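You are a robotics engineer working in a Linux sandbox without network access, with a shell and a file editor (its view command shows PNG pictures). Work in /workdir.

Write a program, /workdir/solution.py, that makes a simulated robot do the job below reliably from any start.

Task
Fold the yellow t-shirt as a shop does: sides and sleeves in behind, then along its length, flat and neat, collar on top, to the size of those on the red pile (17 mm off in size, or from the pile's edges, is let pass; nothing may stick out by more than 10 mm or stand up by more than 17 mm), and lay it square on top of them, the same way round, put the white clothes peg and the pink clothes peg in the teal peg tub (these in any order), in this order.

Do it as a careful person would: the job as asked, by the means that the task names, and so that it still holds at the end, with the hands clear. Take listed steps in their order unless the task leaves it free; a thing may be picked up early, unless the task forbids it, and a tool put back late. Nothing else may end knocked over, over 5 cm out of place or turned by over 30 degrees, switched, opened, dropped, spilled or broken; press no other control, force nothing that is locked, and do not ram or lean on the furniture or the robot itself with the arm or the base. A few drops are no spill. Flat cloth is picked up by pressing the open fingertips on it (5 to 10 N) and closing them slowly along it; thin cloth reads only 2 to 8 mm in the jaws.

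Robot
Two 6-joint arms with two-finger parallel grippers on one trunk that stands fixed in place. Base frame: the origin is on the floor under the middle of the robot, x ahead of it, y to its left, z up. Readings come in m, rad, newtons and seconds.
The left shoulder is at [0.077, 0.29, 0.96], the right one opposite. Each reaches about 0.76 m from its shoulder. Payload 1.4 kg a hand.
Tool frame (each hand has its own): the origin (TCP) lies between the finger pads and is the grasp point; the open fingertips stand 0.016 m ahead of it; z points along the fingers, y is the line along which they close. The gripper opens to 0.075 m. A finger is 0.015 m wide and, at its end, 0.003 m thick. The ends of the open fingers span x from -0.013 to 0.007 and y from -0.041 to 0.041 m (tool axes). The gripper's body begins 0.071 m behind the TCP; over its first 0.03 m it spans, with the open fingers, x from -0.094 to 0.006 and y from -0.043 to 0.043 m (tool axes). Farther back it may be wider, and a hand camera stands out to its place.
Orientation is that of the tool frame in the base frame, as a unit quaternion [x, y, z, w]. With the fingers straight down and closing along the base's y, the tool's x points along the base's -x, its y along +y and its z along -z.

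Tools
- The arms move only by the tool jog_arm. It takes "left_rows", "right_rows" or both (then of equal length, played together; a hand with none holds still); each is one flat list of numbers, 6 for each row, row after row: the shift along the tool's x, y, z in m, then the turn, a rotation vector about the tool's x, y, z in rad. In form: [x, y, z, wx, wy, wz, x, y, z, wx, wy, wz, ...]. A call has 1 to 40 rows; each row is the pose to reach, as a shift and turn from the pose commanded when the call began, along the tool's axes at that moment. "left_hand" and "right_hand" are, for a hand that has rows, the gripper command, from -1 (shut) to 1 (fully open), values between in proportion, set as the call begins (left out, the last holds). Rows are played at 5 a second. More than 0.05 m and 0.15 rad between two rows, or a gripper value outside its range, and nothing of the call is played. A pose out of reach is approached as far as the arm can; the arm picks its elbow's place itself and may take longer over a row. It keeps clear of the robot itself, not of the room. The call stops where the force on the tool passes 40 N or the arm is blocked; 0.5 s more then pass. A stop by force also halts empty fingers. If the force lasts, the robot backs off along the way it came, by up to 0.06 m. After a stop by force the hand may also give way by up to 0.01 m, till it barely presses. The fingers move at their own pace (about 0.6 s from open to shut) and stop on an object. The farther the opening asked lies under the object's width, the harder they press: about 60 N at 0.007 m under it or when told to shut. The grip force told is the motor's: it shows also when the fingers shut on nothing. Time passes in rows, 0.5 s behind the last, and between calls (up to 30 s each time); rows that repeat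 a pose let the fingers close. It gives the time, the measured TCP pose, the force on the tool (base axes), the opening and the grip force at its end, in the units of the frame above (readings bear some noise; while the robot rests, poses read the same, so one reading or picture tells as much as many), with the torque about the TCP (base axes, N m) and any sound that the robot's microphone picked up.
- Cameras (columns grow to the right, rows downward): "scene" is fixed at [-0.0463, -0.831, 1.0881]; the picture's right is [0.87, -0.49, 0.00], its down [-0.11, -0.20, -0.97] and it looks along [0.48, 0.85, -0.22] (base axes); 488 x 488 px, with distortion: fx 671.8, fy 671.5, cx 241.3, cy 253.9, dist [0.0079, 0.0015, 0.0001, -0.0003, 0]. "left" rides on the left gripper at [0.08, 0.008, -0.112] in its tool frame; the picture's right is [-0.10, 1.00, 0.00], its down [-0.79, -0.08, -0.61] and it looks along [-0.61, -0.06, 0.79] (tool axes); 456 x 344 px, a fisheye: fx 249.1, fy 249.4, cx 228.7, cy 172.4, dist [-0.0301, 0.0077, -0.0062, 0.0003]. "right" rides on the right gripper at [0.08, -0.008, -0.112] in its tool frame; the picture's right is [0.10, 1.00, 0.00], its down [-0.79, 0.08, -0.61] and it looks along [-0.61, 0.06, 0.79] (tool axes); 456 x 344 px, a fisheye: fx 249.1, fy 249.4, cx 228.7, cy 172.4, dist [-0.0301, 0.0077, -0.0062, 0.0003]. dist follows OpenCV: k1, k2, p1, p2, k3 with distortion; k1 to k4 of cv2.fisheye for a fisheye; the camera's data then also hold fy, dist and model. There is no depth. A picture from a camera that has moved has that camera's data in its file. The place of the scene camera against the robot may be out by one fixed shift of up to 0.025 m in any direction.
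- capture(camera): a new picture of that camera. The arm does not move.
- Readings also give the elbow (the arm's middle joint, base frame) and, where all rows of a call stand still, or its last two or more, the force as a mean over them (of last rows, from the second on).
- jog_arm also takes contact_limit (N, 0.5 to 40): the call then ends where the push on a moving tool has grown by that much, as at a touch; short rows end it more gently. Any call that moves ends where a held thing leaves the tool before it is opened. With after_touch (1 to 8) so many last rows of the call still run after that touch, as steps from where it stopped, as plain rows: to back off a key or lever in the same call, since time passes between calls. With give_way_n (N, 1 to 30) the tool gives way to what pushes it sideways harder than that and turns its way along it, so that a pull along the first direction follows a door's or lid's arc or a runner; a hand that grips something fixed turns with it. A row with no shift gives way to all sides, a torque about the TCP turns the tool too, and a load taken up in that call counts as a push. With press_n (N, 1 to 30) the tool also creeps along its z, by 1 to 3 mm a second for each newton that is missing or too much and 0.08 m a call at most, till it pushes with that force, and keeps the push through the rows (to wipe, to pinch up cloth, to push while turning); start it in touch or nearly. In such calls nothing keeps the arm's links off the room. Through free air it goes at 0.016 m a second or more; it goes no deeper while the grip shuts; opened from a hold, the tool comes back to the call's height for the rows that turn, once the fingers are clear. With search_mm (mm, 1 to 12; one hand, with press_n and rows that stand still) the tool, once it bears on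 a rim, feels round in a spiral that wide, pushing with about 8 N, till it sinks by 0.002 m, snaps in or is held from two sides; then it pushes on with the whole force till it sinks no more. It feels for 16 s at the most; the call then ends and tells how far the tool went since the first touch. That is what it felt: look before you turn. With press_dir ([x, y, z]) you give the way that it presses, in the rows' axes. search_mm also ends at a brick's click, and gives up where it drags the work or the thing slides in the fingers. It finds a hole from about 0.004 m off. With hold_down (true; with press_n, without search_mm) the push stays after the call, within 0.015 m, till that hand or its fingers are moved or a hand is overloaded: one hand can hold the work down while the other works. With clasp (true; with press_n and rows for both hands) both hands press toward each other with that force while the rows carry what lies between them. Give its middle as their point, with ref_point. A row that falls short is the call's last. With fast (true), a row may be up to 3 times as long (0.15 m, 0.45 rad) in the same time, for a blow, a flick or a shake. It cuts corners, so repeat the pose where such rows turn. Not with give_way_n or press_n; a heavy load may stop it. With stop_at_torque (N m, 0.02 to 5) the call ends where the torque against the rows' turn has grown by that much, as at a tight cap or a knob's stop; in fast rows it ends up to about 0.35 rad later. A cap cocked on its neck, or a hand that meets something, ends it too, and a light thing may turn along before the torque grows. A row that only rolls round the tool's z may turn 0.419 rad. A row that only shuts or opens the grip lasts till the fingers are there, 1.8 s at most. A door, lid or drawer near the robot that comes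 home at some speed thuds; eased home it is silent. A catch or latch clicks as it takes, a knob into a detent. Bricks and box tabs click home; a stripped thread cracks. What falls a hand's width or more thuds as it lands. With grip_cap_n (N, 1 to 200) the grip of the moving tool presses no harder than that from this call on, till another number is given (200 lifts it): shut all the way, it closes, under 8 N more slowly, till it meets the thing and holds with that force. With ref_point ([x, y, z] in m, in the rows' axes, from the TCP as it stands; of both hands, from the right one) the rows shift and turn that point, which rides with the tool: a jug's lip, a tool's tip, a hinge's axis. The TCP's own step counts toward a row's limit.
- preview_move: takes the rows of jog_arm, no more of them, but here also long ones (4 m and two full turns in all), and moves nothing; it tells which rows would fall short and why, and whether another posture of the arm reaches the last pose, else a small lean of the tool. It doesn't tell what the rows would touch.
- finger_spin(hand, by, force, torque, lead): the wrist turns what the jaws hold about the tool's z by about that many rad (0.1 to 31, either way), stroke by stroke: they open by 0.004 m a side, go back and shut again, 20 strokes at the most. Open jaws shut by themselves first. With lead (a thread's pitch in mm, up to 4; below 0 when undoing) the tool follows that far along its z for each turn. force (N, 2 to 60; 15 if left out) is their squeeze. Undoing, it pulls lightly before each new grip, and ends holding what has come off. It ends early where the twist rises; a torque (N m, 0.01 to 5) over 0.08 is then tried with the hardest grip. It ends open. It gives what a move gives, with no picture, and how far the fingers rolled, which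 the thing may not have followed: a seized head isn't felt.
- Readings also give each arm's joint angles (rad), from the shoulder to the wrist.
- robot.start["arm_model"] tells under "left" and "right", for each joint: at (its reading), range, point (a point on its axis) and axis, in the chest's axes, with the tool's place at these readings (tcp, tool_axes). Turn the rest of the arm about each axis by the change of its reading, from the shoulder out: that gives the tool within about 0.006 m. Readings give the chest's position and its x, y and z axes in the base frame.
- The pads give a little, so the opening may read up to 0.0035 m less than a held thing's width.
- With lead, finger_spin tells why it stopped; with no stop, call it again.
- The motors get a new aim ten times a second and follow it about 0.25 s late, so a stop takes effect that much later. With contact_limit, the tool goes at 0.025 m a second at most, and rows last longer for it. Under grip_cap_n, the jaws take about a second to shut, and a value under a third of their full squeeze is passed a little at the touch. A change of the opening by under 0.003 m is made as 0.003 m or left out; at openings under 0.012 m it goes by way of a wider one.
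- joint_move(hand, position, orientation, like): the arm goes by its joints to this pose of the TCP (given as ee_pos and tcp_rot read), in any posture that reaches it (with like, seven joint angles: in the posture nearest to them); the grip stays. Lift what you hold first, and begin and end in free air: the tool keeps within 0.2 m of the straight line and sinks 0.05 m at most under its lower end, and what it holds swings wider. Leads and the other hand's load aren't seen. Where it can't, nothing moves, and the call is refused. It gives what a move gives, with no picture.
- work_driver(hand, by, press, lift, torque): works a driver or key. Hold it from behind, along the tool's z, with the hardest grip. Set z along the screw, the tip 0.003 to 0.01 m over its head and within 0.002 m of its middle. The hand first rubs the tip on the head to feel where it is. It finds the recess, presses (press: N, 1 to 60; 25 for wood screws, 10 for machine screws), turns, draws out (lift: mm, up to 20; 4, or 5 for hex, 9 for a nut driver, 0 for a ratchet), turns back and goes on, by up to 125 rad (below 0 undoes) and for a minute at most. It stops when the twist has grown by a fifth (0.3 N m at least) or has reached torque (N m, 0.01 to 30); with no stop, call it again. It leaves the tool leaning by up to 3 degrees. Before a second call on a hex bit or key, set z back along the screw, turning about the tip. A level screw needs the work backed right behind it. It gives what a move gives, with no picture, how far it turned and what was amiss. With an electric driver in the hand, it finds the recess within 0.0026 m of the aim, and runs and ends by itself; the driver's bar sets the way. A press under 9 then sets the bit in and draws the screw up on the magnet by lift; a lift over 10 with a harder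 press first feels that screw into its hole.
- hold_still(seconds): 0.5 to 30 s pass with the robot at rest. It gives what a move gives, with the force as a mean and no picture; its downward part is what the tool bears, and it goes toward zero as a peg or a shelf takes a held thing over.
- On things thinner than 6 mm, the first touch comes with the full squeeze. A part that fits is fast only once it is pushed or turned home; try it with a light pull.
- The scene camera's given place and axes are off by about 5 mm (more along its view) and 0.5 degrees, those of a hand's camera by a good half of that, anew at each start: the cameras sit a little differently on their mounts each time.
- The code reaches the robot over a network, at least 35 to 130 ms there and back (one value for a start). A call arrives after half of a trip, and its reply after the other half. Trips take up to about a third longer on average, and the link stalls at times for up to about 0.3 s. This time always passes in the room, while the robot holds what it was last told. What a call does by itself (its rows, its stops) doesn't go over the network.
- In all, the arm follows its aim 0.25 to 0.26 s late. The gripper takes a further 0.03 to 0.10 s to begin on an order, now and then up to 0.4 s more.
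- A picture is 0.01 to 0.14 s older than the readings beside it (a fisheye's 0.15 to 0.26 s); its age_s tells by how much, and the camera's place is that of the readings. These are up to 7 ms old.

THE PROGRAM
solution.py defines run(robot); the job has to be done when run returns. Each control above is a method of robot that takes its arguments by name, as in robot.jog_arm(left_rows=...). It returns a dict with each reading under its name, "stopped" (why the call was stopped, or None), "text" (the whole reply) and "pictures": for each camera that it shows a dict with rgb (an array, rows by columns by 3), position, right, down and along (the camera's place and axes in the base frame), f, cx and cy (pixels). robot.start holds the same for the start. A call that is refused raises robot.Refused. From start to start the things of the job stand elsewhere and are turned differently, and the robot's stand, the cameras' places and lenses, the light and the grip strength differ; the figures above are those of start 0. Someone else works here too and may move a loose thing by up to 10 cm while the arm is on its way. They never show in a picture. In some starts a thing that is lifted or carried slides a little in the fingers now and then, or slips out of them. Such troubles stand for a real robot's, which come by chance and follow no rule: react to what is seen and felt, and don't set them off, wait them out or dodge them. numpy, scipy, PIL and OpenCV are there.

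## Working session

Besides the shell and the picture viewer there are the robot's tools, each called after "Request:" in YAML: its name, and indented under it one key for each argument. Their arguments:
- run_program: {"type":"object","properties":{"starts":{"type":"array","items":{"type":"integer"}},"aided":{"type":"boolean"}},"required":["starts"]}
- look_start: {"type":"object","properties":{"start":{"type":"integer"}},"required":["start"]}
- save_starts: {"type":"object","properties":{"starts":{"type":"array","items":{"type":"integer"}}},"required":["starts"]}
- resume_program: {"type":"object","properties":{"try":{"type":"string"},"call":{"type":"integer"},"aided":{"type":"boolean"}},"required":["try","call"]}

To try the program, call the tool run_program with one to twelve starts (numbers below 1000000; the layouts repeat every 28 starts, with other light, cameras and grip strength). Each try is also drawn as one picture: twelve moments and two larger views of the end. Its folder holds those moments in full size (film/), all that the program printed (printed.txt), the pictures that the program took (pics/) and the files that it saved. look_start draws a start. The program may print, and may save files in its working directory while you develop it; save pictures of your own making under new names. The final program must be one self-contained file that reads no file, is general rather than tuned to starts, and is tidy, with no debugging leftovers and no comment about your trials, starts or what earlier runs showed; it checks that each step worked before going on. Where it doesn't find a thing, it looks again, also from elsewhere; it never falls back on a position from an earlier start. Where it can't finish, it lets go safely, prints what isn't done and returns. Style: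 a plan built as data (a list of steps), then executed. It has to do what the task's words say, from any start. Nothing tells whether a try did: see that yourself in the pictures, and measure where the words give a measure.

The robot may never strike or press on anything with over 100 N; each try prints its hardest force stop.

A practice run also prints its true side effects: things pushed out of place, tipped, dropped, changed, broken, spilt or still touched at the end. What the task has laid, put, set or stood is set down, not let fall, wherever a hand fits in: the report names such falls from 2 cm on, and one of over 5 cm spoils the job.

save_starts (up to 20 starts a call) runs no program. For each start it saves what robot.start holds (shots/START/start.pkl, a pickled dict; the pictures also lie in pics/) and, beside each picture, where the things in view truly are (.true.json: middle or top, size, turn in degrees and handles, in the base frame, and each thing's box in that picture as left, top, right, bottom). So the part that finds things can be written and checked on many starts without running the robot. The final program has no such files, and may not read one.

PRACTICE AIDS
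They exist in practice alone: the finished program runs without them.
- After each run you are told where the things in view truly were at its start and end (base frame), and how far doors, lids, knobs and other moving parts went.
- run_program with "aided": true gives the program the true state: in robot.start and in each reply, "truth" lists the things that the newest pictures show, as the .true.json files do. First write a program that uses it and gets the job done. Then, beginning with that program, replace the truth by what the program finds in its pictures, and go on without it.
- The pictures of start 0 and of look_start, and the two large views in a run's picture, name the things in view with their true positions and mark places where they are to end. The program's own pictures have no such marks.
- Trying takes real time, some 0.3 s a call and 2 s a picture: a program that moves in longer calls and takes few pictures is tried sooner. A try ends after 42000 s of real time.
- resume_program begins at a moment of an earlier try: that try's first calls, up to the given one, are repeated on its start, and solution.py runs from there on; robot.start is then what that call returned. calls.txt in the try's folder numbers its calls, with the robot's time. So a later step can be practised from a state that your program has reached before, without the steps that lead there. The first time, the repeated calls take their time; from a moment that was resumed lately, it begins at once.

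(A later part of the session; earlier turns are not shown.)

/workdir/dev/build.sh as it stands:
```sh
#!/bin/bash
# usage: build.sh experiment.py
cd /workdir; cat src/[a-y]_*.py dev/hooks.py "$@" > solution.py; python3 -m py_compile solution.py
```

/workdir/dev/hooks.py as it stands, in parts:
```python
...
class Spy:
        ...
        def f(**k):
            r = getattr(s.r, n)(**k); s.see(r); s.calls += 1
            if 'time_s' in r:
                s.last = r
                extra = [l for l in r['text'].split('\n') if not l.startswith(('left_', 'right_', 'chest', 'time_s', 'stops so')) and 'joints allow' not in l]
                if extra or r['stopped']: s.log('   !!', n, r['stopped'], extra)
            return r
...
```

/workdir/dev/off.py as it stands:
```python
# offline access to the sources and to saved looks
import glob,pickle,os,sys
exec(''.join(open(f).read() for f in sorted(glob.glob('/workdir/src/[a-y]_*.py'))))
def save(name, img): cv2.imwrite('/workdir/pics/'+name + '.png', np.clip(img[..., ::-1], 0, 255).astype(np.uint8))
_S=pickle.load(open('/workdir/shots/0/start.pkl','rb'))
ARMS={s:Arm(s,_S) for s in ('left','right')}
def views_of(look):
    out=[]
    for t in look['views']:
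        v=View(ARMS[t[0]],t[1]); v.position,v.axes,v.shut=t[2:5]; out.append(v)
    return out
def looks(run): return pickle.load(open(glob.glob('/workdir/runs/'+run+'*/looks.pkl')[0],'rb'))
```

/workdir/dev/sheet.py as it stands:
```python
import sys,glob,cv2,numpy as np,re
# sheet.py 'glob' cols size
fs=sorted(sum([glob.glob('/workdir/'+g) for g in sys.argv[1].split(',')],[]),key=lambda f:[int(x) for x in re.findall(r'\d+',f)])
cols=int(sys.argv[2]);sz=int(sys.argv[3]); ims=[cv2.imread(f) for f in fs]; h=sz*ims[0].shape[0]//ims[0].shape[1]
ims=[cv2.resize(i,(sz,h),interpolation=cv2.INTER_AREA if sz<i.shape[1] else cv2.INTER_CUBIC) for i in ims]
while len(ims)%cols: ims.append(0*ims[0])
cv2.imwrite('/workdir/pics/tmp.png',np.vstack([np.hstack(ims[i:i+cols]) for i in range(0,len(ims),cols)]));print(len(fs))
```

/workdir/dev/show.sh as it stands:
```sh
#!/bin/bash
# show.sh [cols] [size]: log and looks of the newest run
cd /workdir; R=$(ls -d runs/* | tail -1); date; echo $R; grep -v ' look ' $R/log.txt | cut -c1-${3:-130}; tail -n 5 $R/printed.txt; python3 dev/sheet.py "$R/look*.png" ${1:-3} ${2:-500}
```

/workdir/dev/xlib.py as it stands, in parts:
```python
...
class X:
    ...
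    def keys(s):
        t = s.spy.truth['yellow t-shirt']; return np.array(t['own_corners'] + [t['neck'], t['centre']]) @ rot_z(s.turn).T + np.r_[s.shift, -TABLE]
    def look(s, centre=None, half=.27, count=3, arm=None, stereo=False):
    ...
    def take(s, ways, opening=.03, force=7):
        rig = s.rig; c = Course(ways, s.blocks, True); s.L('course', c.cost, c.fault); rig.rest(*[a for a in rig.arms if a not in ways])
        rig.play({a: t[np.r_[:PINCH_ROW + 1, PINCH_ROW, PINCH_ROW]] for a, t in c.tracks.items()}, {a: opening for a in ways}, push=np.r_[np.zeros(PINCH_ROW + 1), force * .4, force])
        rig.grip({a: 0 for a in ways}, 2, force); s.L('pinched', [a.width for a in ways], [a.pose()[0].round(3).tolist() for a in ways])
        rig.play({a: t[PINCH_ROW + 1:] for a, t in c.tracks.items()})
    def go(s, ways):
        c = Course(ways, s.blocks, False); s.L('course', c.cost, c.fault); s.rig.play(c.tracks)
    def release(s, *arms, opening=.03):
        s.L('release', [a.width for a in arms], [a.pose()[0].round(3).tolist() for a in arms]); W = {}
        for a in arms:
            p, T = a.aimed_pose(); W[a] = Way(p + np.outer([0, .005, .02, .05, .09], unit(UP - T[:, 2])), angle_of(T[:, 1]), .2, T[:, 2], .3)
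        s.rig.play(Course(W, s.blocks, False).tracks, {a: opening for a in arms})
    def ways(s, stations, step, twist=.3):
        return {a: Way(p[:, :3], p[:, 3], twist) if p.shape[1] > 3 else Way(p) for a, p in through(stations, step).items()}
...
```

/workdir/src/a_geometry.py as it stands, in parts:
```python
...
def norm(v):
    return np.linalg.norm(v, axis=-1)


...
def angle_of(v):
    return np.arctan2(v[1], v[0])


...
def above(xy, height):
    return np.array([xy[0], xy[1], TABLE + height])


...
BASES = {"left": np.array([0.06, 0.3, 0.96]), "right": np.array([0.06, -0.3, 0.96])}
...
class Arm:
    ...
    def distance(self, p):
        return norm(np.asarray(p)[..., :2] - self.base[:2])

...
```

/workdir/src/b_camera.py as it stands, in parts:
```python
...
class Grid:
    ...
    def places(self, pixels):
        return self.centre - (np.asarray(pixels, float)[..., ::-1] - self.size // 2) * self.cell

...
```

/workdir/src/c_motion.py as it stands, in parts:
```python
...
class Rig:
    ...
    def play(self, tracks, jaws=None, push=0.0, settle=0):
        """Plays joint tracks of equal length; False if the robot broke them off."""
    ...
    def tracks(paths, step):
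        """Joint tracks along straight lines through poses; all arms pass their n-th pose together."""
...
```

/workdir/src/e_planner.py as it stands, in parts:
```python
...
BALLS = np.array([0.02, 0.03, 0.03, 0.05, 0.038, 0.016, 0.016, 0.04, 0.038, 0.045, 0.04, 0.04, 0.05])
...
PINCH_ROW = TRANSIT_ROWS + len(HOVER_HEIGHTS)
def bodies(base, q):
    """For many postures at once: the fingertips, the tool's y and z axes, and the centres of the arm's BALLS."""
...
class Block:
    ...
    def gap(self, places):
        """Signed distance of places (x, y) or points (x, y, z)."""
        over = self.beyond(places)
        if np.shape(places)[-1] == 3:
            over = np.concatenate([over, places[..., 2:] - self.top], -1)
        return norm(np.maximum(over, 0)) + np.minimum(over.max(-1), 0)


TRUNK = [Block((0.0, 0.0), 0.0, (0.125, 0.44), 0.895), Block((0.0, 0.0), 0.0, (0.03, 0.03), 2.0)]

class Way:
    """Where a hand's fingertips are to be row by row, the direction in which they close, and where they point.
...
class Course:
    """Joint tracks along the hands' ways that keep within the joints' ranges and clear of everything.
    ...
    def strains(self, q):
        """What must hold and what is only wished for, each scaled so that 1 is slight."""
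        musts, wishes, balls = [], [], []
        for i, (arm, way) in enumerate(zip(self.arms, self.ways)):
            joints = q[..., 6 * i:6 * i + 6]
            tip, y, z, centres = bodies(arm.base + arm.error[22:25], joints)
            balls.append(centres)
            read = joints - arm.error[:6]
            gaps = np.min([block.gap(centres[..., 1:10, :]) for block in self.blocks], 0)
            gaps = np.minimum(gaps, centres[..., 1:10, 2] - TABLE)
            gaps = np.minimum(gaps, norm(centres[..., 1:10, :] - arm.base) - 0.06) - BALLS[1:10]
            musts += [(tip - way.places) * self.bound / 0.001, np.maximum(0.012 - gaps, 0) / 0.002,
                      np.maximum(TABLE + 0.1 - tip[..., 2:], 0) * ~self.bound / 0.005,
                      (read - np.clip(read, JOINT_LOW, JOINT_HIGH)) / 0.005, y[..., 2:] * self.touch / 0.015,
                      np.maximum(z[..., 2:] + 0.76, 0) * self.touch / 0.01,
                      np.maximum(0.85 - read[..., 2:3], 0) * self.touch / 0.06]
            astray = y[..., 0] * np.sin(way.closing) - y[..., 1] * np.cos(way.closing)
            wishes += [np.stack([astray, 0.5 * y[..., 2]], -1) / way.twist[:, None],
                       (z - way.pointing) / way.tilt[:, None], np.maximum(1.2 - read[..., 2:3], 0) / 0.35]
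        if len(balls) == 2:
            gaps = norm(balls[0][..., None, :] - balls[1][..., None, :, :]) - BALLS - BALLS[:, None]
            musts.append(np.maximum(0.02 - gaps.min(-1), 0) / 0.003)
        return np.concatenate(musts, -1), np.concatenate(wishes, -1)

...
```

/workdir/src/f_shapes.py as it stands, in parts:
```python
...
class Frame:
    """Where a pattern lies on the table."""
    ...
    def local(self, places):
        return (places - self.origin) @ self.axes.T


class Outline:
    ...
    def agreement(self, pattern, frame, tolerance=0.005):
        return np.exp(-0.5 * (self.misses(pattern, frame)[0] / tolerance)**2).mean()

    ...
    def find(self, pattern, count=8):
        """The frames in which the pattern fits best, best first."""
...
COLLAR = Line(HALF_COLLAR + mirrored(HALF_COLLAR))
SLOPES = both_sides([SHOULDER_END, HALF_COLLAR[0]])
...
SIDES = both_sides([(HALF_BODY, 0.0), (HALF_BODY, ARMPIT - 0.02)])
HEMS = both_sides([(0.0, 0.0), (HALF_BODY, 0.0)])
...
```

```bash
cd /workdir && cat > /tmp/a.py <<'EOF'
exec(open('/workdir/dev/off.py').read())
import re,collections
np.set_printoptions(precision=3,suppress=True,linewidth=200)
D=pickle.load(open('/workdir/runs/016_start0/prev.pkl','rb'))
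bad=[];good=[]
for Q,A,t in D[1::2]:
    s,q=list(Q.items())[0]; m=re.search(r'\(row (\d+): the arm would meet the robot',t['text']); C=bodies(BASES[s],q)[3]
    g=np.array([b.gap(C)-BALLS for b in TRUNK]+[norm(C-BASES[s])-.06-BALLS])[:,:,:10]
    if m:
        i=int(m[1])-1; k=np.unravel_index(g[:,i].argmin(),g[:,i].shape); bad.append((k[0],round(g[:,i].min(),3),k[1],C[i,k[1]]))
    else: good.append(g.min())
for b in sorted(bad,key=lambda b:b[:2]): print(*b, end=' | ')
print(); print(np.sort(good)[:20])
bad=[];good=[]
for Q,A,t in D[0::2]:
    m=re.search(r'(\w+) hand would.*?\(row (\d+): the arm would meet the other',t['text']); C=[bodies(BASES[s],Q[s])[3] for s in ('left','right')]
    g=(norm(C[0][:,:,None]-C[1][:,None])-BALLS-BALLS[:,None])
    if m: i=int(m[2])-1; bad.append((round(g[i].min(),3),i,m[1][0]))
    else: good.append(g.min())
print([(float(a),b,c) for a,b,c in sorted(bad)]); print(np.sort(good))
EOF
python3 /tmp/a.py
```

```text
0 -0.022 5 [0.103 0.023 0.889] | 0 -0.021 0 [0.106 0.115 0.894] | 0 -0.019 0 [ 0.106 -0.069  0.896] | 0 -0.019 5 [0.08  0.41  0.892] | 0 -0.017 0 [ 0.111 -0.062  0.898] | 0 -0.015 0 [0.042 0.099 0.9  ] | 0 -0.015 0 [ 0.072 -0.139  0.9  ] | 0 -0.014 0 [0.068 0.142 0.901] | 0 -0.013 0 [ 0.119 -0.386  0.902] | 0 -0.012 5 [0.129 0.033 0.87 ] | 0 -0.012 0 [ 0.133 -0.076  0.889] | 0 -0.012 1 [0.076 0.458 0.894] | 0 -0.01 0 [ 0.13  -0.134  0.904] | 0 -0.007 1 [ 0.146 -0.083  0.905] | 0 -0.005 0 [0.14  0.038 0.891] | 0 -0.004 0 [0.1   0.166 0.911] | 0 -0.004 2 [ 0.021 -0.466  0.836] | 0 -0.004 5 [ 0.056 -0.452  0.813] | 0 -0.004 1 [0.132 0.081 0.92 ] | 0 -0.002 2 [0.109 0.024 0.923] | 0 -0.002 0 [0.049 0.157 0.913] | 0 0.0 0 [ 0.063 -0.46   0.886] | 0 0.001 0 [0.146 0.376 0.9  ] | 0 0.002 0 [0.146 0.121 0.901] | 0 0.002 2 [0.152 0.457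 0.89 ] | 0 0.003 0 [ 0.139 -0.228  0.913] | 0 0.003 1 [0.133 0.425 0.927] | 0 0.005 5 [0.104 0.045 0.916] | 0 0.009 0 [ 0.102 -0.182  0.924] | 0 0.018 5 [0.139 0.089 0.926] | 0 0.021 1 [0.176 0.123 0.892] | 0 0.021 1 [0.168 0.107 0.922] | 0 0.023 3 [0.194 0.058 0.92 ] | 0 0.023 1 [ 0.163 -0.11   0.932] | 0 0.027 0 [0.172 0.174 0.899] | 0 0.034 2 [0.181 0.131 0.927] | 0 0.037 1 [ 0.191 -0.048  0.906] | 0 0.039 0 [ 0.184 -0.048  0.872] | 0 0.046 5 [0.184 0.375 0.913] | 1 -0.049 9 [ 0.026 -0.012  1.143] | 1 -0.046 9 [0.029 0.007 1.157] | 1 -0.044 8 [ 0.024 -0.022  1.12 ] | 1 -0.04 1 [ 0.02  -0.001  1.049] | 1 -0.038 8 [ 0.03  -0.029  1.237] | 1 -0.034 8 [0.007 0.034 1.131] | 1 -0.032 5 [ 0.014 -0.002  0.982] | 1 -0.019 6 [0.027 0.02  0.97 ] | 1 -0.01 5 [-0.006 -0.036  1.11 ] | 2 -0.002 0 [ 0.067 -0.223  0.958] | 2 0.001 0 [0.132 0.264 0.959] | 2 0.002 5 [ 0.122 -0.336  0.992] | 2 0.005 5 [0.077 0.336 1.031] | 2 0.007 5 [ 0.073 -0.343  1.03 ] | 2 0.007 5 [0.117 0.352 0.991] | 2 0.009 5 [ 0.119 -0.336  1.01 ] | 2 0.011 0 [0.069 0.212 0.98 ] | 2 0.012 5 [ 0.033 -0.244  1.023] | 2 0.013 5 [ 0.096 -0.38   0.976] | 2 0.019 0 [0.158 0.292 0.968] | 2 0.021 5 [ 0.07  -0.326  1.053] | 
[-0.047 -0.042 -0.034 -0.032 -0.031 -0.028 -0.024 -0.021 -0.02  -0.019 -0.01  -0.009 -0.008 -0.006 -0.004 -0.004 -0.001  0.     0.002  0.003]
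[(-0.049, 39, 'r'), (-0.047, 33, 'l'), (-0.045, 39, 'l'), (-0.041, 37, 'l'), (-0.039, 34, 'r'), (-0.036, 34, 'r'), (-0.035, 38, 'r'), (-0.026, 39, 'l'), (-0.025, 31, 'l'), (-0.025, 37, 'l'), (-0.024, 32, 'l'), (-0.023, 33, 'l'), (-0.021, 31, 'l'), (-0.02, 34, 'l'), (-0.019, 32, 'r'), (-0.018, 30, 'l'), (-0.014, 31, 'l'), (-0.014, 31, 'r'), (-0.01, 30, 'r'), (-0.01, 33, 'l'), (-0.006, 32, 'l'), (-0.005, 35, 'l'), (-0.003, 28, 'l'), (-0.002, 25, 'r'), (-0.002, 28, 'l'), (-0.002, 30, 'l'), (-0.002, 31, 'r'), (-0.001, 26, 'l'), (0.0, 22, 'l'), (0.002, 19, 'r'), (0.004, 20, 'l'), (0.004, 21, 'r'), (0.005, 28, 'l'), (0.005, 29, 'r'), (0.01, 26, 'l'), (0.01, 28, 'l'), (0.01, 28, 'r'), (0.012, 17, 'r'), (0.014, 13, 'l'), (0.014, 16, 'r'), (0.014, 23, 'l'), (0.014, 26, 'r'), (0.017, 20, 'l'), (0.024, 21, 'l')]
[-0.095 -0.083 -0.081 -0.07  -0.068 -0.063 -0.063 -0.061 -0.058 -0.057 -0.054 -0.054 -0.053 -0.052 -0.048 -0.048 -0.047 -0.046 -0.045 -0.043 -0.042 -0.041 -0.04  -0.039 -0.038 -0.038 -0.038 -0.036
 -0.036 -0.036 -0.035 -0.035 -0.033 -0.033 -0.032 -0.031 -0.03  -0.027 -0.026 -0.025 -0.025 -0.024 -0.024 -0.023 -0.021 -0.019 -0.019 -0.019 -0.018 -0.016 -0.015 -0.015 -0.014 -0.014 -0.014 -0.013
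 -0.013 -0.013 -0.012 -0.01  -0.01  -0.009 -0.007 -0.006 -0.006 -0.005 -0.002 -0.002 -0.001  0.001  0.002  0.002  0.003  0.005  0.009  0.011  0.012  0.013  0.018  0.019  0.019  0.024  0.028  0.03
  0.034  0.037]
```

```bash
cd /workdir && cat > /tmp/a.py <<'EOF'
exec(open('/workdir/dev/off.py').read())
import re,collections
np.set_printoptions(precision=3,suppress=True,linewidth=200)
D=pickle.load(open('/workdir/runs/016_start0/prev.pkl','rb'))
bad=[];good=[]
def G(a,b): return (norm(a[:,:,None]-b[:,None])-BALLS-BALLS[:,None]).min((1,2))
for Q,A,t in D[0::2]:
    C={s:bodies(BASES[s],Q[s])[3] for s in Q}; C0={s:bodies(BASES[s],A[s][None])[3] for s in Q}
    for s,o in (('left','right'),('right','left')):
        m=re.search(s+r' hand would[^\n]*?\(row (\d+): the arm would meet the other',t['text'])
        g=G(C[s],C0[o]); g2=G(C[s],C[o]); g3=G(C[s],C[o][-1:])
        if m: i=int(m[1])-1; bad.append((s[0],*[float(round(x[i],3)) for x in (g,g2,g3)]))
        else: good.append((s[0],*[float(round(x.min(),3)) for x in (g,g2,g3)]))
print(sorted(bad))
for s in 'lr':
    a=np.array([g[1:] for g in good if g[0]==s]); print(s,np.sort(a,0)[:8].T)
EOF
python3 /tmp/a.py
```

```text
[('l', 0.037, -0.045, -0.045), ('l', 0.055, -0.025, -0.025), ('l', 0.073, -0.002, -0.004), ('l', 0.099, -0.006, -0.017), ('l', 0.104, -0.01, -0.012), ('l', 0.107, -0.047, -0.041), ('l', 0.124, -0.014, -0.018), ('l', 0.127, -0.02, -0.021), ('l', 0.131, 0.017, -0.016), ('l', 0.133, -0.021, -0.032), ('l', 0.137, -0.005, -0.013), ('l', 0.14, 0.01, -0.009), ('l', 0.16, -0.025, -0.035), ('l', 0.167, 0.005, -0.029), ('l', 0.167, 0.014, -0.035), ('l', 0.173, 0.014, -0.01), ('l', 0.178, -0.024, -0.048), ('l', 0.178, -0.002, -0.034), ('l', 0.18, 0.024, 0.002), ('l', 0.189, 0.004, -0.032), ('l', 0.19, -0.023, -0.027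), ('l', 0.23, 0.01, -0.036), ('l', 0.239, 0.0, -0.021), ('l', 0.241, -0.041, -0.052), ('l', 0.253, -0.003, -0.048), ('l', 0.253, -0.001, -0.041), ('l', 0.287, -0.018, -0.022), ('l', 0.34, -0.026, -0.026), ('r', 0.019, -0.049, -0.049), ('r', 0.041, 0.01, 0.026), ('r', 0.066, -0.036, -0.045), ('r', 0.102, -0.002, -0.006), ('r', 0.107, 0.004, 0.011), ('r', 0.108, -0.002, 0.008), ('r', 0.128, 0.002, 0.023), ('r', 0.13, -0.035, -0.035), ('r', 0.131, 0.014, -0.009), ('r', 0.135, 0.007, -0.032), ('r', 0.159, -0.014, -0.014), ('r', 0.171, -0.01, -0.015), ('r', 0.174, -0.019, -0.041), ('r', 0.182, 0.014, -0.008), ('r', 0.194, 0.012, 0.04), ('r', 0.213, 0.004, 0.041), ('r', 0.221, 0.005, -0.009), ('r', 0.247, -0.039, -0.036), ('r', 0.297, -0.032, -0.051), ('r', 0.314, -0.013, -0.034)]
l [[ 0.031  0.038  0.044  0.054  0.072  0.079  0.079  0.091]
 [-0.095 -0.083 -0.081 -0.079 -0.077 -0.073 -0.072 -0.07 ]
 [-0.088 -0.081 -0.079 -0.078 -0.076 -0.072 -0.072 -0.07 ]]
r [[ 0.011  0.016  0.018  0.032  0.049  0.054  0.058  0.06 ]
 [-0.095 -0.089 -0.087 -0.083 -0.083 -0.082 -0.081 -0.079]
 [-0.089 -0.088 -0.087 -0.085 -0.083 -0.082 -0.081 -0.079]]
```

```bash
cd /workdir && sed -i 's/(0.125, 0.44), 0.895/(0.158, 0.445), 0.897/; s/arm.base) - 0.06) - BALLS/arm.base) - 0.072) - BALLS/; s/np.maximum(0.02 - gaps.min(-1), 0)/np.maximum(0.022 - gaps.min(-1), 0)/' src/e_planner.py
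cat > dev/x11.py <<'EOF'
def run(robot):
    x = X(robot); rig = x.rig; l, r = rig.arms; C = (.33, .21)
    x.look(C, .23, 2); P = x.o.points; K = x.keys()
    top = P[(P[:, 1] < .12) & (P[:, 1] > .04), 0]; c = top.mean(); lo, hi = np.median(top[top < c]) + .02, np.median(top[top > c]) - .017; y0, y1 = K[4, 1] + .022, np.percentile(P[:, 1], 95)
    def roll(p, q, rise):
        p, q = np.array(p), np.array(q); return [(*(p + (q - p) * t), h, angle_of(p - q)) for t, h in ((0, -.003), (.02, .015), (.2, rise), (.8, rise), (1, .025))]
    x.take(x.ways({a: roll((u, y0), (u + .015, y1 - .005), .09) for a, u in ((l, lo), (r, hi))}, .03, .3), .045); x.release(l, r, opening=.04); C = (.33, .31); x.look(C, .16, 2, stereo=True)
    c = x.o.centre
    for d in ((0, 0), (0, -.08), (-.05, .03), (.05, .03)):
        W = Course({l: Way([above(c + d, .012)] * 2 + [above(c + d, .05), above(c + d, .09)], 0, 1, tilt=.3)}, x.blocks, True)
        t = W.tracks[l]; rig.play({l: t[np.r_[4:PINCH_ROW + 2, PINCH_ROW + 1, PINCH_ROW + 1:len(t)]]}, {l: .04}, push=np.r_[np.zeros(PINCH_ROW - 3), 5, 10, 10, 0, 0])
    x.look(C, .16, 2, stereo=True)
    P = x.o.points; yf = np.percentile(P[:, 1], 8); e = P[(P[:, 1] > yf + .015) & (P[:, 1] < yf + .06), 0]; c = e.mean(); lo, hi = np.median(e[e < c]) + .02, np.median(e[e > c]) - .02; w = (hi - lo) / 2
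    pile = Frame(x.sv.places['pile'], np.radians(x.spy.truth['folded red t-shirt']['yaw']) + x.turn); x.L(pile.origin, pile.up, lo, hi, yf)
    a0, a1 = 0., pile.turn; m0 = np.array([(lo + hi) / 2, yf + .012])
    S = [(m0, -.003, a0), (m0 + [0, .005], .02, a0), (m0 + [.02, .07], .15, a0), (m0 + [.06, .07], .3, a0), (pile(0, .06), .3, a1), (pile(0, .07), .25, a1), (pile(0, .03), .18, a1), (pile(0, -.03), .11, a1), (pile(0, -.11), .055, a1)]
    x.take(x.ways({a: [(*Frame(p, t)(u, 0), h, t + np.pi / 2) for p, h, t in S] for a, u in ((l, -w), (r, w))}, .025, .3), .045); x.release(l, r, opening=.04); x.look(pile.origin, .17, 2, arm=r, stereo=True)
    P = pile.local(x.o.points); yf = np.percentile(P[:, 1], 8); c = pile.local(x.o.centre)[0]
    S = [(pile(c, yf + .015), .04), (pile(c, yf + .02), .06), (pile(0, 0), .2), (pile(0, .06), .31), (pile(0, .07), .25), (pile(0, .03), .18), (pile(0, -.03), .11), (pile(0, -.11), .055)]
    x.take(x.ways({r: [(*p, h, a1 + np.pi / 2) for p, h in S]}, .025, .15), .05); x.release(r, opening=.04); x.look(pile.origin, .17, 2, arm=r, stereo=True)
    x.L(x.spy.truth['yellow t-shirt'])
EOF
bash dev/build.sh dev/xlib.py dev/x11.py
```

```text
(no output)
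```

Request:
resume_program:
  try: "runs/015_start38"
  call: 329
  aided: true

```text
start 38: the program ran to its end; ended at 566 s after 76 calls; force stops 1, the hardest at 40 N; side effects: none; picture: runs/017_start38/film.png
truly, at the start (base frame, m): yellow t-shirt middle [0.532, 0.137, 0.766], its own corners (two of the hem, then the upper outer ends) [[0.55, 0.131, 0.741], [0.514, 0.187, 0.741], [0.491, 0.223, 0.745], [0.6, 0.065, 0.741]], the middle of its top edge [0.528, 0.252, 0.741], 24% lying open; white clothes peg middle [0.404, -0.076, 0.748], turned 179.0 degrees; teal peg tub top [0.277, -0.319, 0.744], turned -89.0 degrees; pink clothes peg middle [0.276, -0.098, 0.748], turned -15.0 degrees; teal peg tub middle [0.277, -0.319, 0.76], turned -89.0 degrees; folded red t-shirt middle [0.52, -0.238, 0.771], turned -77.0 degrees; folded red t-shirt middle [0.519, -0.229, 0.75], turned -80.0 degrees
truly, at the end (base frame, m): yellow t-shirt middle [0.493, -0.232, 0.804], its own corners (two of the hem, then the upper outer ends) [[0.56, -0.236, 0.783], [0.551, -0.324, 0.786], [0.543, -0.236, 0.818], [0.573, -0.193, 0.785]], the middle of its top edge [0.553, -0.27, 0.799], 23% lying open; white clothes peg middle [0.404, -0.076, 0.748], turned 179.0 degrees; teal peg tub top [0.277, -0.319, 0.744], turned -89.0 degrees; pink clothes peg middle [0.276, -0.098, 0.748], turned -15.0 degrees; folded red t-shirt middle [0.52, -0.238, 0.771], turned -77.0 degrees; folded red t-shirt middle [0.519, -0.229, 0.75], turned -80.0 degrees; teal peg tub middle [0.277, -0.319, 0.76], turned -89.0 degrees
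```

```bash
cd /workdir && bash dev/show.sh 5 380 260
```

```text
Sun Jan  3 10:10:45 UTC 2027
runs/017_start38
[6|439|c9] course 1135.2427 24.1197
[14|443|c10]    !! jog_arm None ["left hand out of reach, approached as far as the arm can: row 16 (row 16: the arm would meet the robot's body; short by 0.003 m and 0.035 rad)"]
[30|444|c11]    !! jog_arm None ["left hand out of reach, approached as far as the arm can: row 1 (row 1: the arm would meet the robot's body; short by 0.016 m and 0.035 rad)"]
[30|444|c11] pinched [0.0062, 0.0031] [[0.256, 0.033, 0.743], [0.379, 0.031, 0.739]]
[82|448|c12]    !! jog_arm None ["right hand out of reach, approached as far as the arm can: row 17 (row 17: the arm would meet the robot's body; short by 0.01 m and 0.035 rad)"]
[82|448|c12] release [0.0059, 0.0031] [[0.269, 0.426, 0.762], [0.388, 0.394, 0.758]]
[276|496|c42] [0.52, -0.224] [0.979, 0.202] 0.2239 0.3571 0.2799
[277|496|c42] course 346.6769 2.8558
[286|504|c43]    !! jog_arm stopped in row 15 (right hand): the force on the tool passed its limit at 40 N (the readings are from after the stop); the commanded pose is now the measured one ['stopped in row 15 (right hand): the force on the tool passed its lim
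[300|506|c44] pinched [0.0, 0.0022] [[0.238, 0.304, 0.759], [0.344, 0.273, 0.738]]
[420|518|c46] release [0.0, 0.0019] [[0.394, -0.178, 0.795], [0.426, -0.312, 0.796]]
[456|534|c60] course 32.1258 0.1141
[521|544|c62] pinched [0.0047] [[0.455, -0.304, 0.783]]
[600|550|c63] release [0.004] [[0.414, -0.245, 0.796]]
[635|566|c76] {'name': 'yellow t-shirt', 'centre': [0.493, -0.232, 0.804], 'corners': [[0.523, -0.361, 0.801], [0.586, -0.129, 0.782], [0.503, -0.124, 0.804], [0.386, -0.282, 0.798]], 'top_z': 0.849, 'own_corners': [[0.56, -0.236, 0.783], [0.551, -0.324, 0.786
9
```

View /workdir/pics/tmp.png

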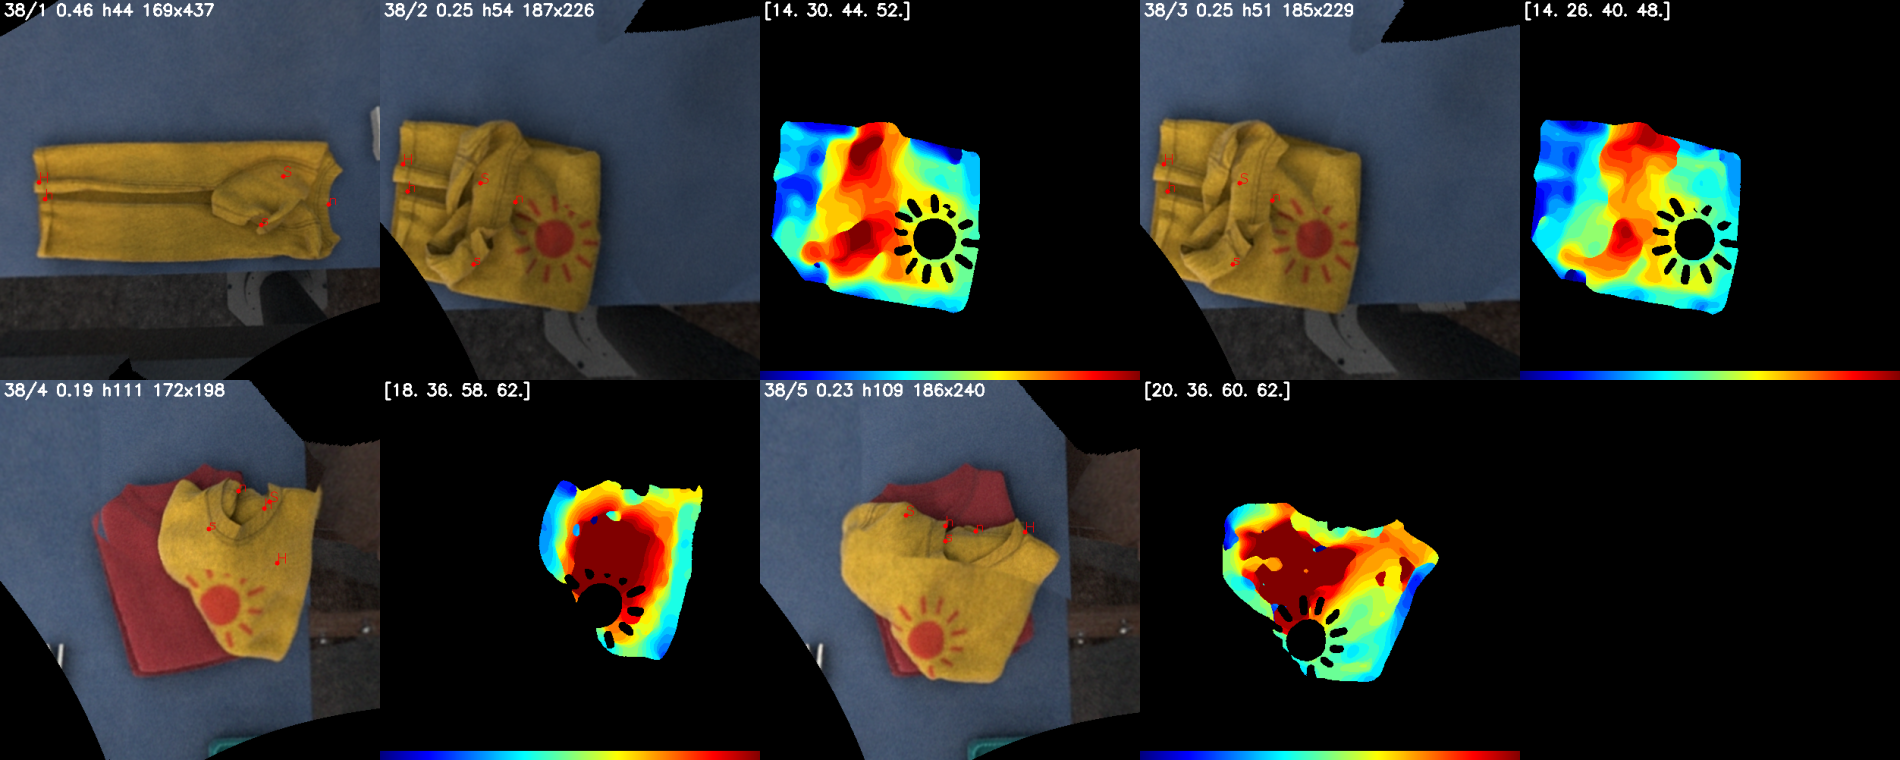

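```bash
cd /workdir
cat dev/x8.py; grep -v ' look ' runs/014_start38/log.txt | cut -c1-200; python3 dev/sheet.py 'runs/014_start38/look*.png' 4 450
```

```text
def run(robot):
    x = X(robot); rig = x.rig; l, r = rig.arms; C = (.43, .22)
    HALF = COLLAR + SLOPES[-1] + SIDES[-1] + HEMS[-1]
    x.look(C, .24, 3); f = x.o.find(HALF)[0]; x.L('fit', x.o.agreement(HALF, f))
    s = f(-.097, .399); h = f(-.097, .012); w = norm(s - h)
    R = [(*s, -.003, 1.57), (*s, .12, 1.57), (.55, .03, .38, 1.57), (.68, .03, .37, 1.57), (.68, .03, .3, 1.57), (.37, .03, .06, 1.57), (.25, .03, .008, 1.57)]
    L = [(*h, -.003, 1.57), (*h, .12, 1.57)] + [(p[0], p[1] + w, p[2], 1.57) for p in R[2:]]
    x.take(x.ways({l: L, r: R}, .055, .3), .04); x.release(l, r); x.look(C, .24, 3)
    f = x.o.find(HALF)[0]; x.L('fit', x.o.agreement(HALF, f))
    def roll(p, q, normal, rise):
        d = angle_of(p - q); a = wrap(angle_of(normal) - d, np.pi)
        x.take(x.ways({l: [(*(p + (q - p) * t), h, d + a * (1 - 2 * t)) for t, h in ((0, -.003), (.03, .015), (.3, rise), (.7, rise), (1, .012))]}, .02, .25), .036); x.release(l); x.look(C, .24, 2)
    roll(f(-.148, .012), f(-.055, .035), f.across, .035)
    roll(f(-.212, .285), f(.01, .285), f(-.85, -.53) - f.origin, .05)
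[9|371|c11] fit 0.8268
[9|371|c11] course 95.394 0.0562
[26|376|c13] pinched [0.0031, 0.0031] [[0.447, 0.411, 0.733], [0.464, 0.034, 0.736]]
[67|381|c14] release [0.0031, 0.0028] [[0.252, 0.413, 0.746], [0.253, 0.038, 0.751]]
[86|394|c22] fit 0.7452
[86|394|c22] course 5.4453 0.0083
[100|399|c24] pinched [0.0025] [[0.429, 0.42, 0.734]]
[116|401|c25] release [0.0025] [[0.35, 0.392, 0.752]]
[132|407|c30] course 9.9286 0.0249
[152|411|c32] pinched [0.0022] [[0.511, 0.15, 0.734]]
[201|414|c33] release [0.0019] [[0.295, 0.141, 0.752]]
4
```

View /workdir/pics/tmp.png

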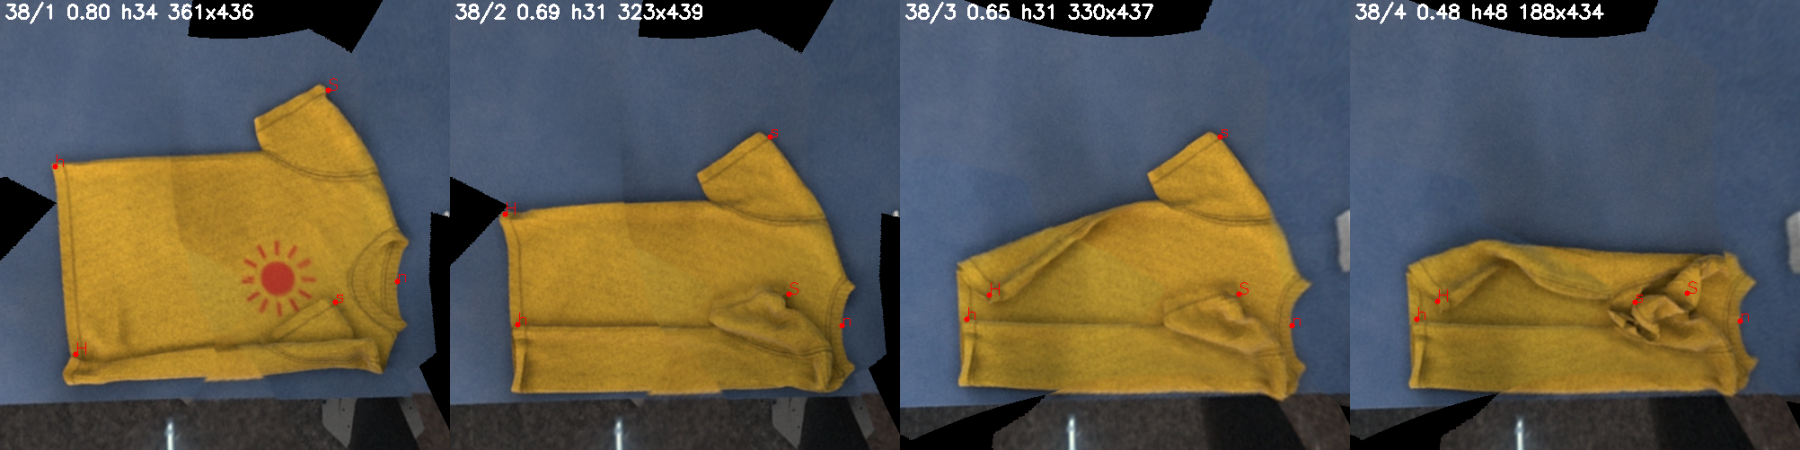

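```bash
cd /workdir && python3 - <<'EOF'
s=open('dev/xlib.py').read()
s=s.replace("""    def go(s, ways):""","""    def film(s, tracks, every=5):
        n = len(next(iter(tracks.values())))
        for i in range(0, n, every):
            s.rig.play({a: t[i:i + every] for a, t in tracks.items()}); s.spy.capture(camera='scene')
    def go(s, ways):""")
open('dev/xlib.py','w').write(s)
EOF
cat > dev/x12.py <<'EOF'
def run(robot):
    x = X(robot); rig = x.rig; l, r = rig.arms; C = (.43, .22)
    HALF = COLLAR + SLOPES[-1] + SIDES[-1] + HEMS[-1]
    x.look(C, .24, 2); f = x.o.find(HALF)[0]; x.L('fit', x.o.agreement(HALF, f))
    s = f(-.104, .396); h = f(-.104, .012); w = norm(s - h)
    R = [(*s, -.003, 1.57), (*s, .12, 1.57)] + [(u, .02, z, 1.57) for u, z in ((.45, .37), (.56, .37), (.55, .34), (.21, .14), (.21, .10), (.3, .07), (.46, .05), (.52, .018))]
    L = [(*h, -.003, 1.57), (*h, .12, 1.57)] + [(p[0], p[1] + w, p[2], 1.57) for p in R[2:]]
    x.take(x.ways({l: L, r: R}, .04, .3), .04); x.release(l, r); x.look(C, .24, 2, stereo=True)
    P = x.o.points; yf = np.percentile(P[:, 1], 93) - .205; e = P[abs(P[:, 1] - yf) < .02, 0]; c = e.mean(); lo, hi = np.median(e[e < c]) + .014, np.median(e[e > c]) - .014; w = (hi - lo) / 2
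    pile = Frame(x.sv.places['pile'], np.radians(x.spy.truth['folded red t-shirt']['yaw']) + x.turn); x.L(pile.origin, pile.up, lo, hi, yf)
    a0, a1 = -np.pi / 2, pile.turn; m0 = np.array([(lo + hi) / 2, yf]); a0 = -np.pi
    S = [(m0, -.003, a0), (m0, .02, a0), (m0 + [0, -.04], .12, a0), (m0 + [0, -.13], .22, a0), (m0 + [0, -.18], .3, a0), (pile(0, .06), .3, a1), (pile(0, .1), .27, a1), (pile(0, .05), .2, a1), (pile(0, -.03), .12, a1), (pile(0, -.11), .055, a1)]
    x.take(x.ways({a: [(*Frame(p, t)(u, 0), h, t) for p, h, t in S] for a, u in ((l, -w), (r, w))}, .025, .25), .045); x.release(l, r, opening=.03); x.look(pile.origin, .17, 2, arm=r, stereo=True)
    x.L(x.spy.truth['yellow t-shirt'])
EOF
bash dev/build.sh dev/xlib.py dev/x12.py
```

```text
(no output)
```

Request:
resume_program:
  try: "runs/013_start38"
  call: 278
  aided: true

```text
start 38: the program ran to its end; ended at 442 s after 44 calls; force stops 0; side effects: none; picture: runs/018_start38/film.png
truly, at the start (base frame, m): yellow t-shirt middle [0.532, 0.137, 0.766], its own corners (two of the hem, then the upper outer ends) [[0.55, 0.131, 0.741], [0.514, 0.187, 0.741], [0.491, 0.223, 0.745], [0.6, 0.065, 0.741]], the middle of its top edge [0.528, 0.252, 0.741], 24% lying open; white clothes peg middle [0.404, -0.076, 0.748], turned 179.0 degrees; teal peg tub top [0.277, -0.319, 0.744], turned -89.0 degrees; pink clothes peg middle [0.276, -0.098, 0.748], turned -15.0 degrees; teal peg tub middle [0.277, -0.319, 0.76], turned -89.0 degrees; folded red t-shirt middle [0.52, -0.238, 0.771], turned -77.0 degrees; folded red t-shirt middle [0.519, -0.229, 0.75], turned -80.0 degrees
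truly, at the end (base frame, m): yellow t-shirt middle [0.477, -0.265, 0.782], its own corners (two of the hem, then the upper outer ends) [[0.496, -0.13, 0.742], [0.575, -0.321, 0.742], [0.521, -0.31, 0.787], [0.473, -0.111, 0.741]], the middle of its top edge [0.575, -0.296, 0.788], 35% lying open; white clothes peg middle [0.404, -0.076, 0.748], turned 179.0 degrees; teal peg tub top [0.277, -0.319, 0.744], turned -89.0 degrees; pink clothes peg middle [0.276, -0.098, 0.748], turned -15.0 degrees; folded red t-shirt middle [0.52, -0.238, 0.771], turned -77.0 degrees; folded red t-shirt middle [0.519, -0.229, 0.75], turned -80.0 degrees; teal peg tub middle [0.277, -0.319, 0.76], turned -89.0 degrees
```

```bash
cd /workdir && bash dev/show.sh 3 500 200
```

```text
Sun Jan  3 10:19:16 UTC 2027
runs/018_start38
[6|367|c9] fit 0.779
[6|367|c9] course 82.1473 0.0522
[60|377|c11] pinched [0.0028, 0.0037] [[0.453, 0.413, 0.734], [0.47, 0.041, 0.735]]
[127|384|c12] release [0.0025, 0.0034] [[0.52, 0.4, 0.758], [0.519, 0.03, 0.764]]
[154|401|c26] [0.52, -0.224] [0.968, 0.253] 0.3303 0.5524 0.2127
[154|401|c26] course 209.8293 0.1934
[241|414|c28] pinched [0.0059, 0.0065] [[0.538, 0.213, 0.733], [0.337, 0.215, 0.74]]
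[365|425|c30] release [0.0034, 0.0043] [[0.389, -0.158, 0.805], [0.439, -0.349, 0.797]]
[396|442|c44] {'name': 'yellow t-shirt', 'centre': [0.477, -0.265, 0.782], 'corners': [[0.415, -0.386, 0.785], [0.587, -0.365, 0.759], [0.511, -0.106, 0.768], [0.358, -0.162, 0.753]], 'top_z': 0.82, '
5
```

View /workdir/pics/tmp.png

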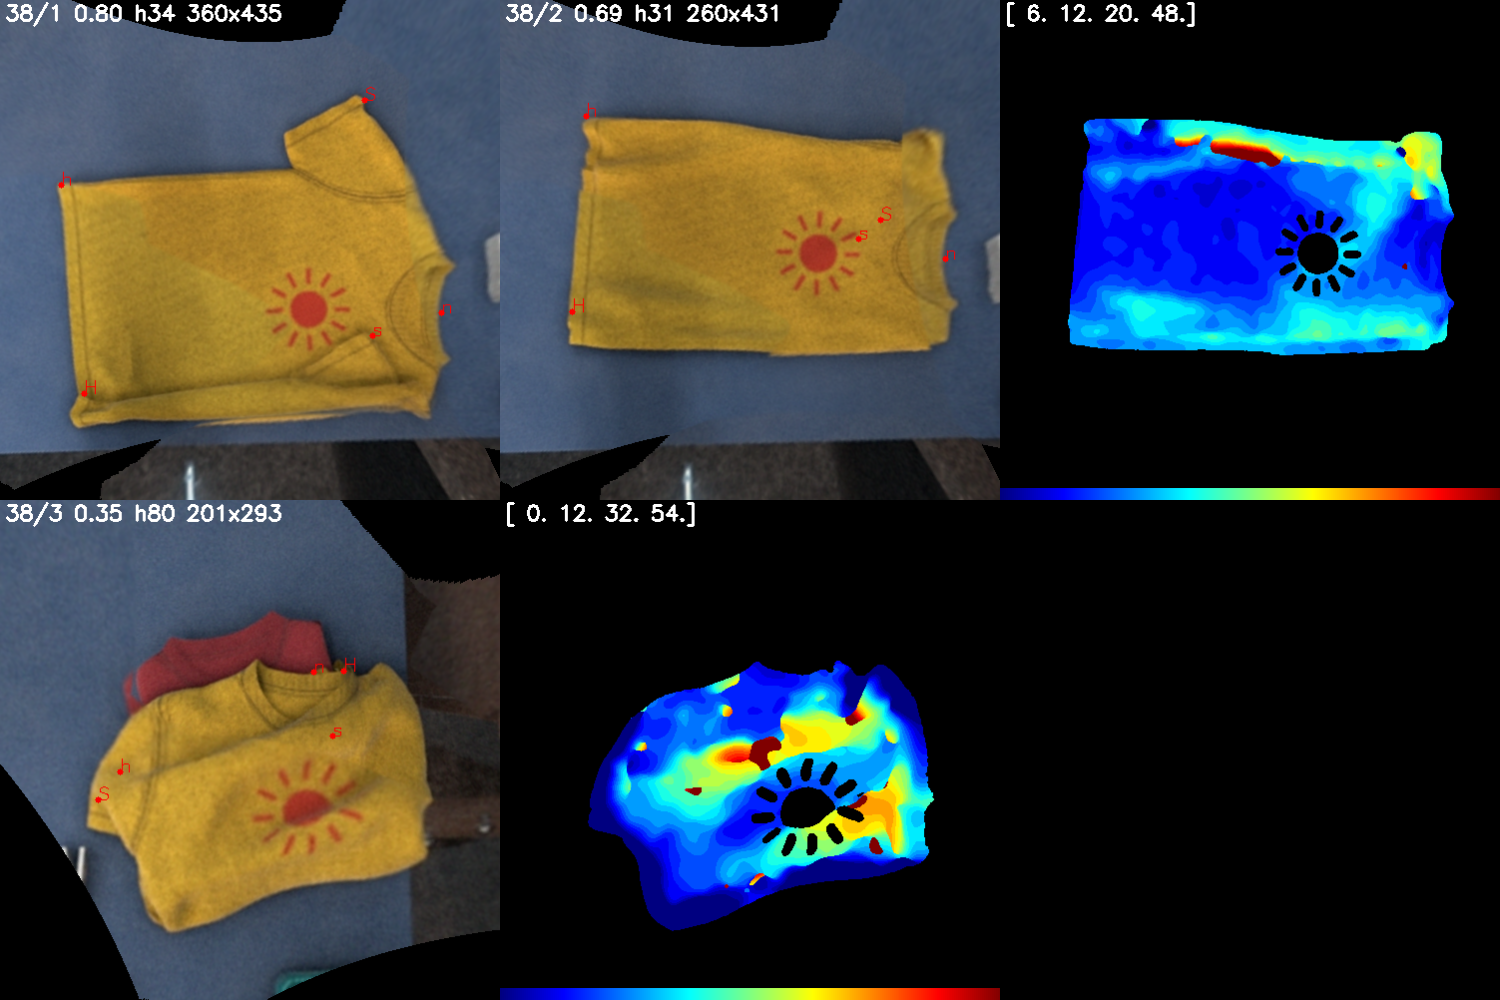

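```bash
cd /workdir
cat > dev/lay.py <<'EOF'
import json
def layout(n):
    T=[]
    for f in sorted(glob.glob('/workdir/shots/%d/pics/*.true.json'%n)):
        d=json.load(open(f)); T+=d if isinstance(d,list) else d['things']
    out={}
    for t in T:
        if 'centre' in t and (t['name'] not in out or t['centre'][2]>out[t['name']]['centre'][2]): out[t['name']]=t
    return out
EOF
cat > /tmp/a.py <<'EOF'
exec(open('/workdir/dev/off.py').read()); exec(open('/workdir/dev/lay.py').read())
for n in range(28):
    L=layout(n)
    if 'folded red t-shirt' not in L: print(n,'?'); continue
    t=L['folded red t-shirt']; f=Frame(t['centre'][:2],np.radians(t['yaw']))
    print(n,t['centre'][:2],int(t['yaw']+90),t['size'][:2],'L',[round(float(ARMS['left'].distance(f(-.088,s))),2) for s in (-.1,0,.07)],'R',[round(float(ARMS['right'].distance(f(.088,s))),2) for s in (-.1,0,.07)],'Lright %.2f'%ARMS['left'].distance(f(.088,0)), 'tub',f.local(np.array(L['teal peg tub']['centre'][:2])).round(2) if 'teal peg tub' in L else '')
EOF
python3 /tmp/a.py
```

```text
0 [0.592, -0.113] 7 [0.189, 0.229] L [0.54, 0.61, 0.67] R [0.45, 0.55, 0.62] Lright 0.74 tub [ 0.09 -0.22]
1 [0.611, -0.092] -15 [0.189, 0.229] L [0.55, 0.65, 0.72] R [0.46, 0.54, 0.6] Lright 0.71 tub [ 0.19 -0.23]
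2 ?
3 [0.599, -0.29] 9 [0.189, 0.229] L [0.67, 0.73, 0.77] R [0.46, 0.56, 0.63] Lright 0.87 tub [ 0.03 -0.23]
4 [0.607, -0.126] 0 [0.189, 0.229] L [0.56, 0.64, 0.7] R [0.46, 0.55, 0.62] Lright 0.75 tub [ 0.08 -0.25]
5 ?
6 [0.695, -0.279] -12 [0.189, 0.229] L [0.73, 0.82, 0.88] R [0.52, 0.62, 0.69] Lright 0.91 tub [ 0.13 -0.24]
7 [0.583, -0.134] -17 [0.189, 0.229] L [0.56, 0.65, 0.72] R [0.42, 0.5, 0.57] Lright 0.72 tub [ 0.22 -0.16]
8 [0.567, -0.151] 0 [0.189, 0.229] L [0.55, 0.62, 0.68] R [0.41, 0.51, 0.58] Lright 0.74 tub [ 0.07 -0.23]
9 [0.614, -0.169] 4 [0.189, 0.229] L [0.59, 0.67, 0.72] R [0.46, 0.56, 0.63] Lright 0.79 tub [ 0.16 -0.21]
10 [0.52, -0.238] 13 [0.189, 0.229] L [0.59, 0.63, 0.67] R [0.39, 0.48, 0.55] Lright 0.79 tub [ 0.02 -0.25]
11 [0.669, 0.063] 59 [0.189, 0.229] L [0.56, 0.57, 0.58] R [0.67, 0.75, 0.81] Lright 0.74 tub 
12 [0.626, -0.048] -6 [0.189, 0.229] L [0.54, 0.63, 0.7] R [0.49, 0.58, 0.65] Lright 0.71 tub [ 0.18 -0.24]
13 ?
14 [0.628, 0.047] 76 [0.189, 0.229] L [0.56, 0.54, 0.53] R [0.67, 0.73, 0.78] Lright 0.71 tub 
15 [0.621, 0.283] 22 [0.189, 0.229] L [0.44, 0.53, 0.6] R [0.68, 0.78, 0.84] Lright 0.60 tub 
16 ?
17 [0.666, 0.056] 69 [0.189, 0.229] L [0.58, 0.57, 0.57] R [0.69, 0.76, 0.81] Lright 0.74 tub 
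18 [0.627, 0.361] 59 [0.189, 0.229] L [0.44, 0.5, 0.55] R [0.79, 0.89, 0.96] Lright 0.64 tub [ 0.09 -0.25]
19 ?
20 [0.58, -0.114] 29 [0.189, 0.229] L [0.55, 0.58, 0.62] R [0.48, 0.57, 0.64] Lright 0.75 tub [ 0.03 -0.31]
21 [0.566, -0.133] 29 [0.189, 0.229] L [0.55, 0.58, 0.62] R [0.46, 0.56, 0.62] Lright 0.75 tub [ 0.05 -0.28]
22 ?
23 [0.618, -0.213] 8 [0.189, 0.229] L [0.63, 0.69, 0.74] R [0.47, 0.57, 0.64] Lright 0.83 tub [ 0.18 -0.18]
24 [0.678, -0.182] -10 [0.189, 0.229] L [0.65, 0.75, 0.81] R [0.51, 0.6, 0.67] Lright 0.83 tub [ 0.14 -0.2 ]
25 [0.592, -0.079] 6 [0.189, 0.229] L [0.52, 0.6, 0.66] R [0.46, 0.56, 0.63] Lright 0.71 tub [ 0.1  -0.22]
26 [0.644, -0.289] 12 [0.189, 0.229] L [0.7, 0.76, 0.8] R [0.51, 0.61, 0.67] Lright 0.90 tub [-0.02 -0.21]
27 [0.577, -0.311] 31 [0.189, 0.229] L [0.7, 0.71, 0.73] R [0.5, 0.57, 0.62] Lright 0.89 tub [-0.04 -0.25]
```

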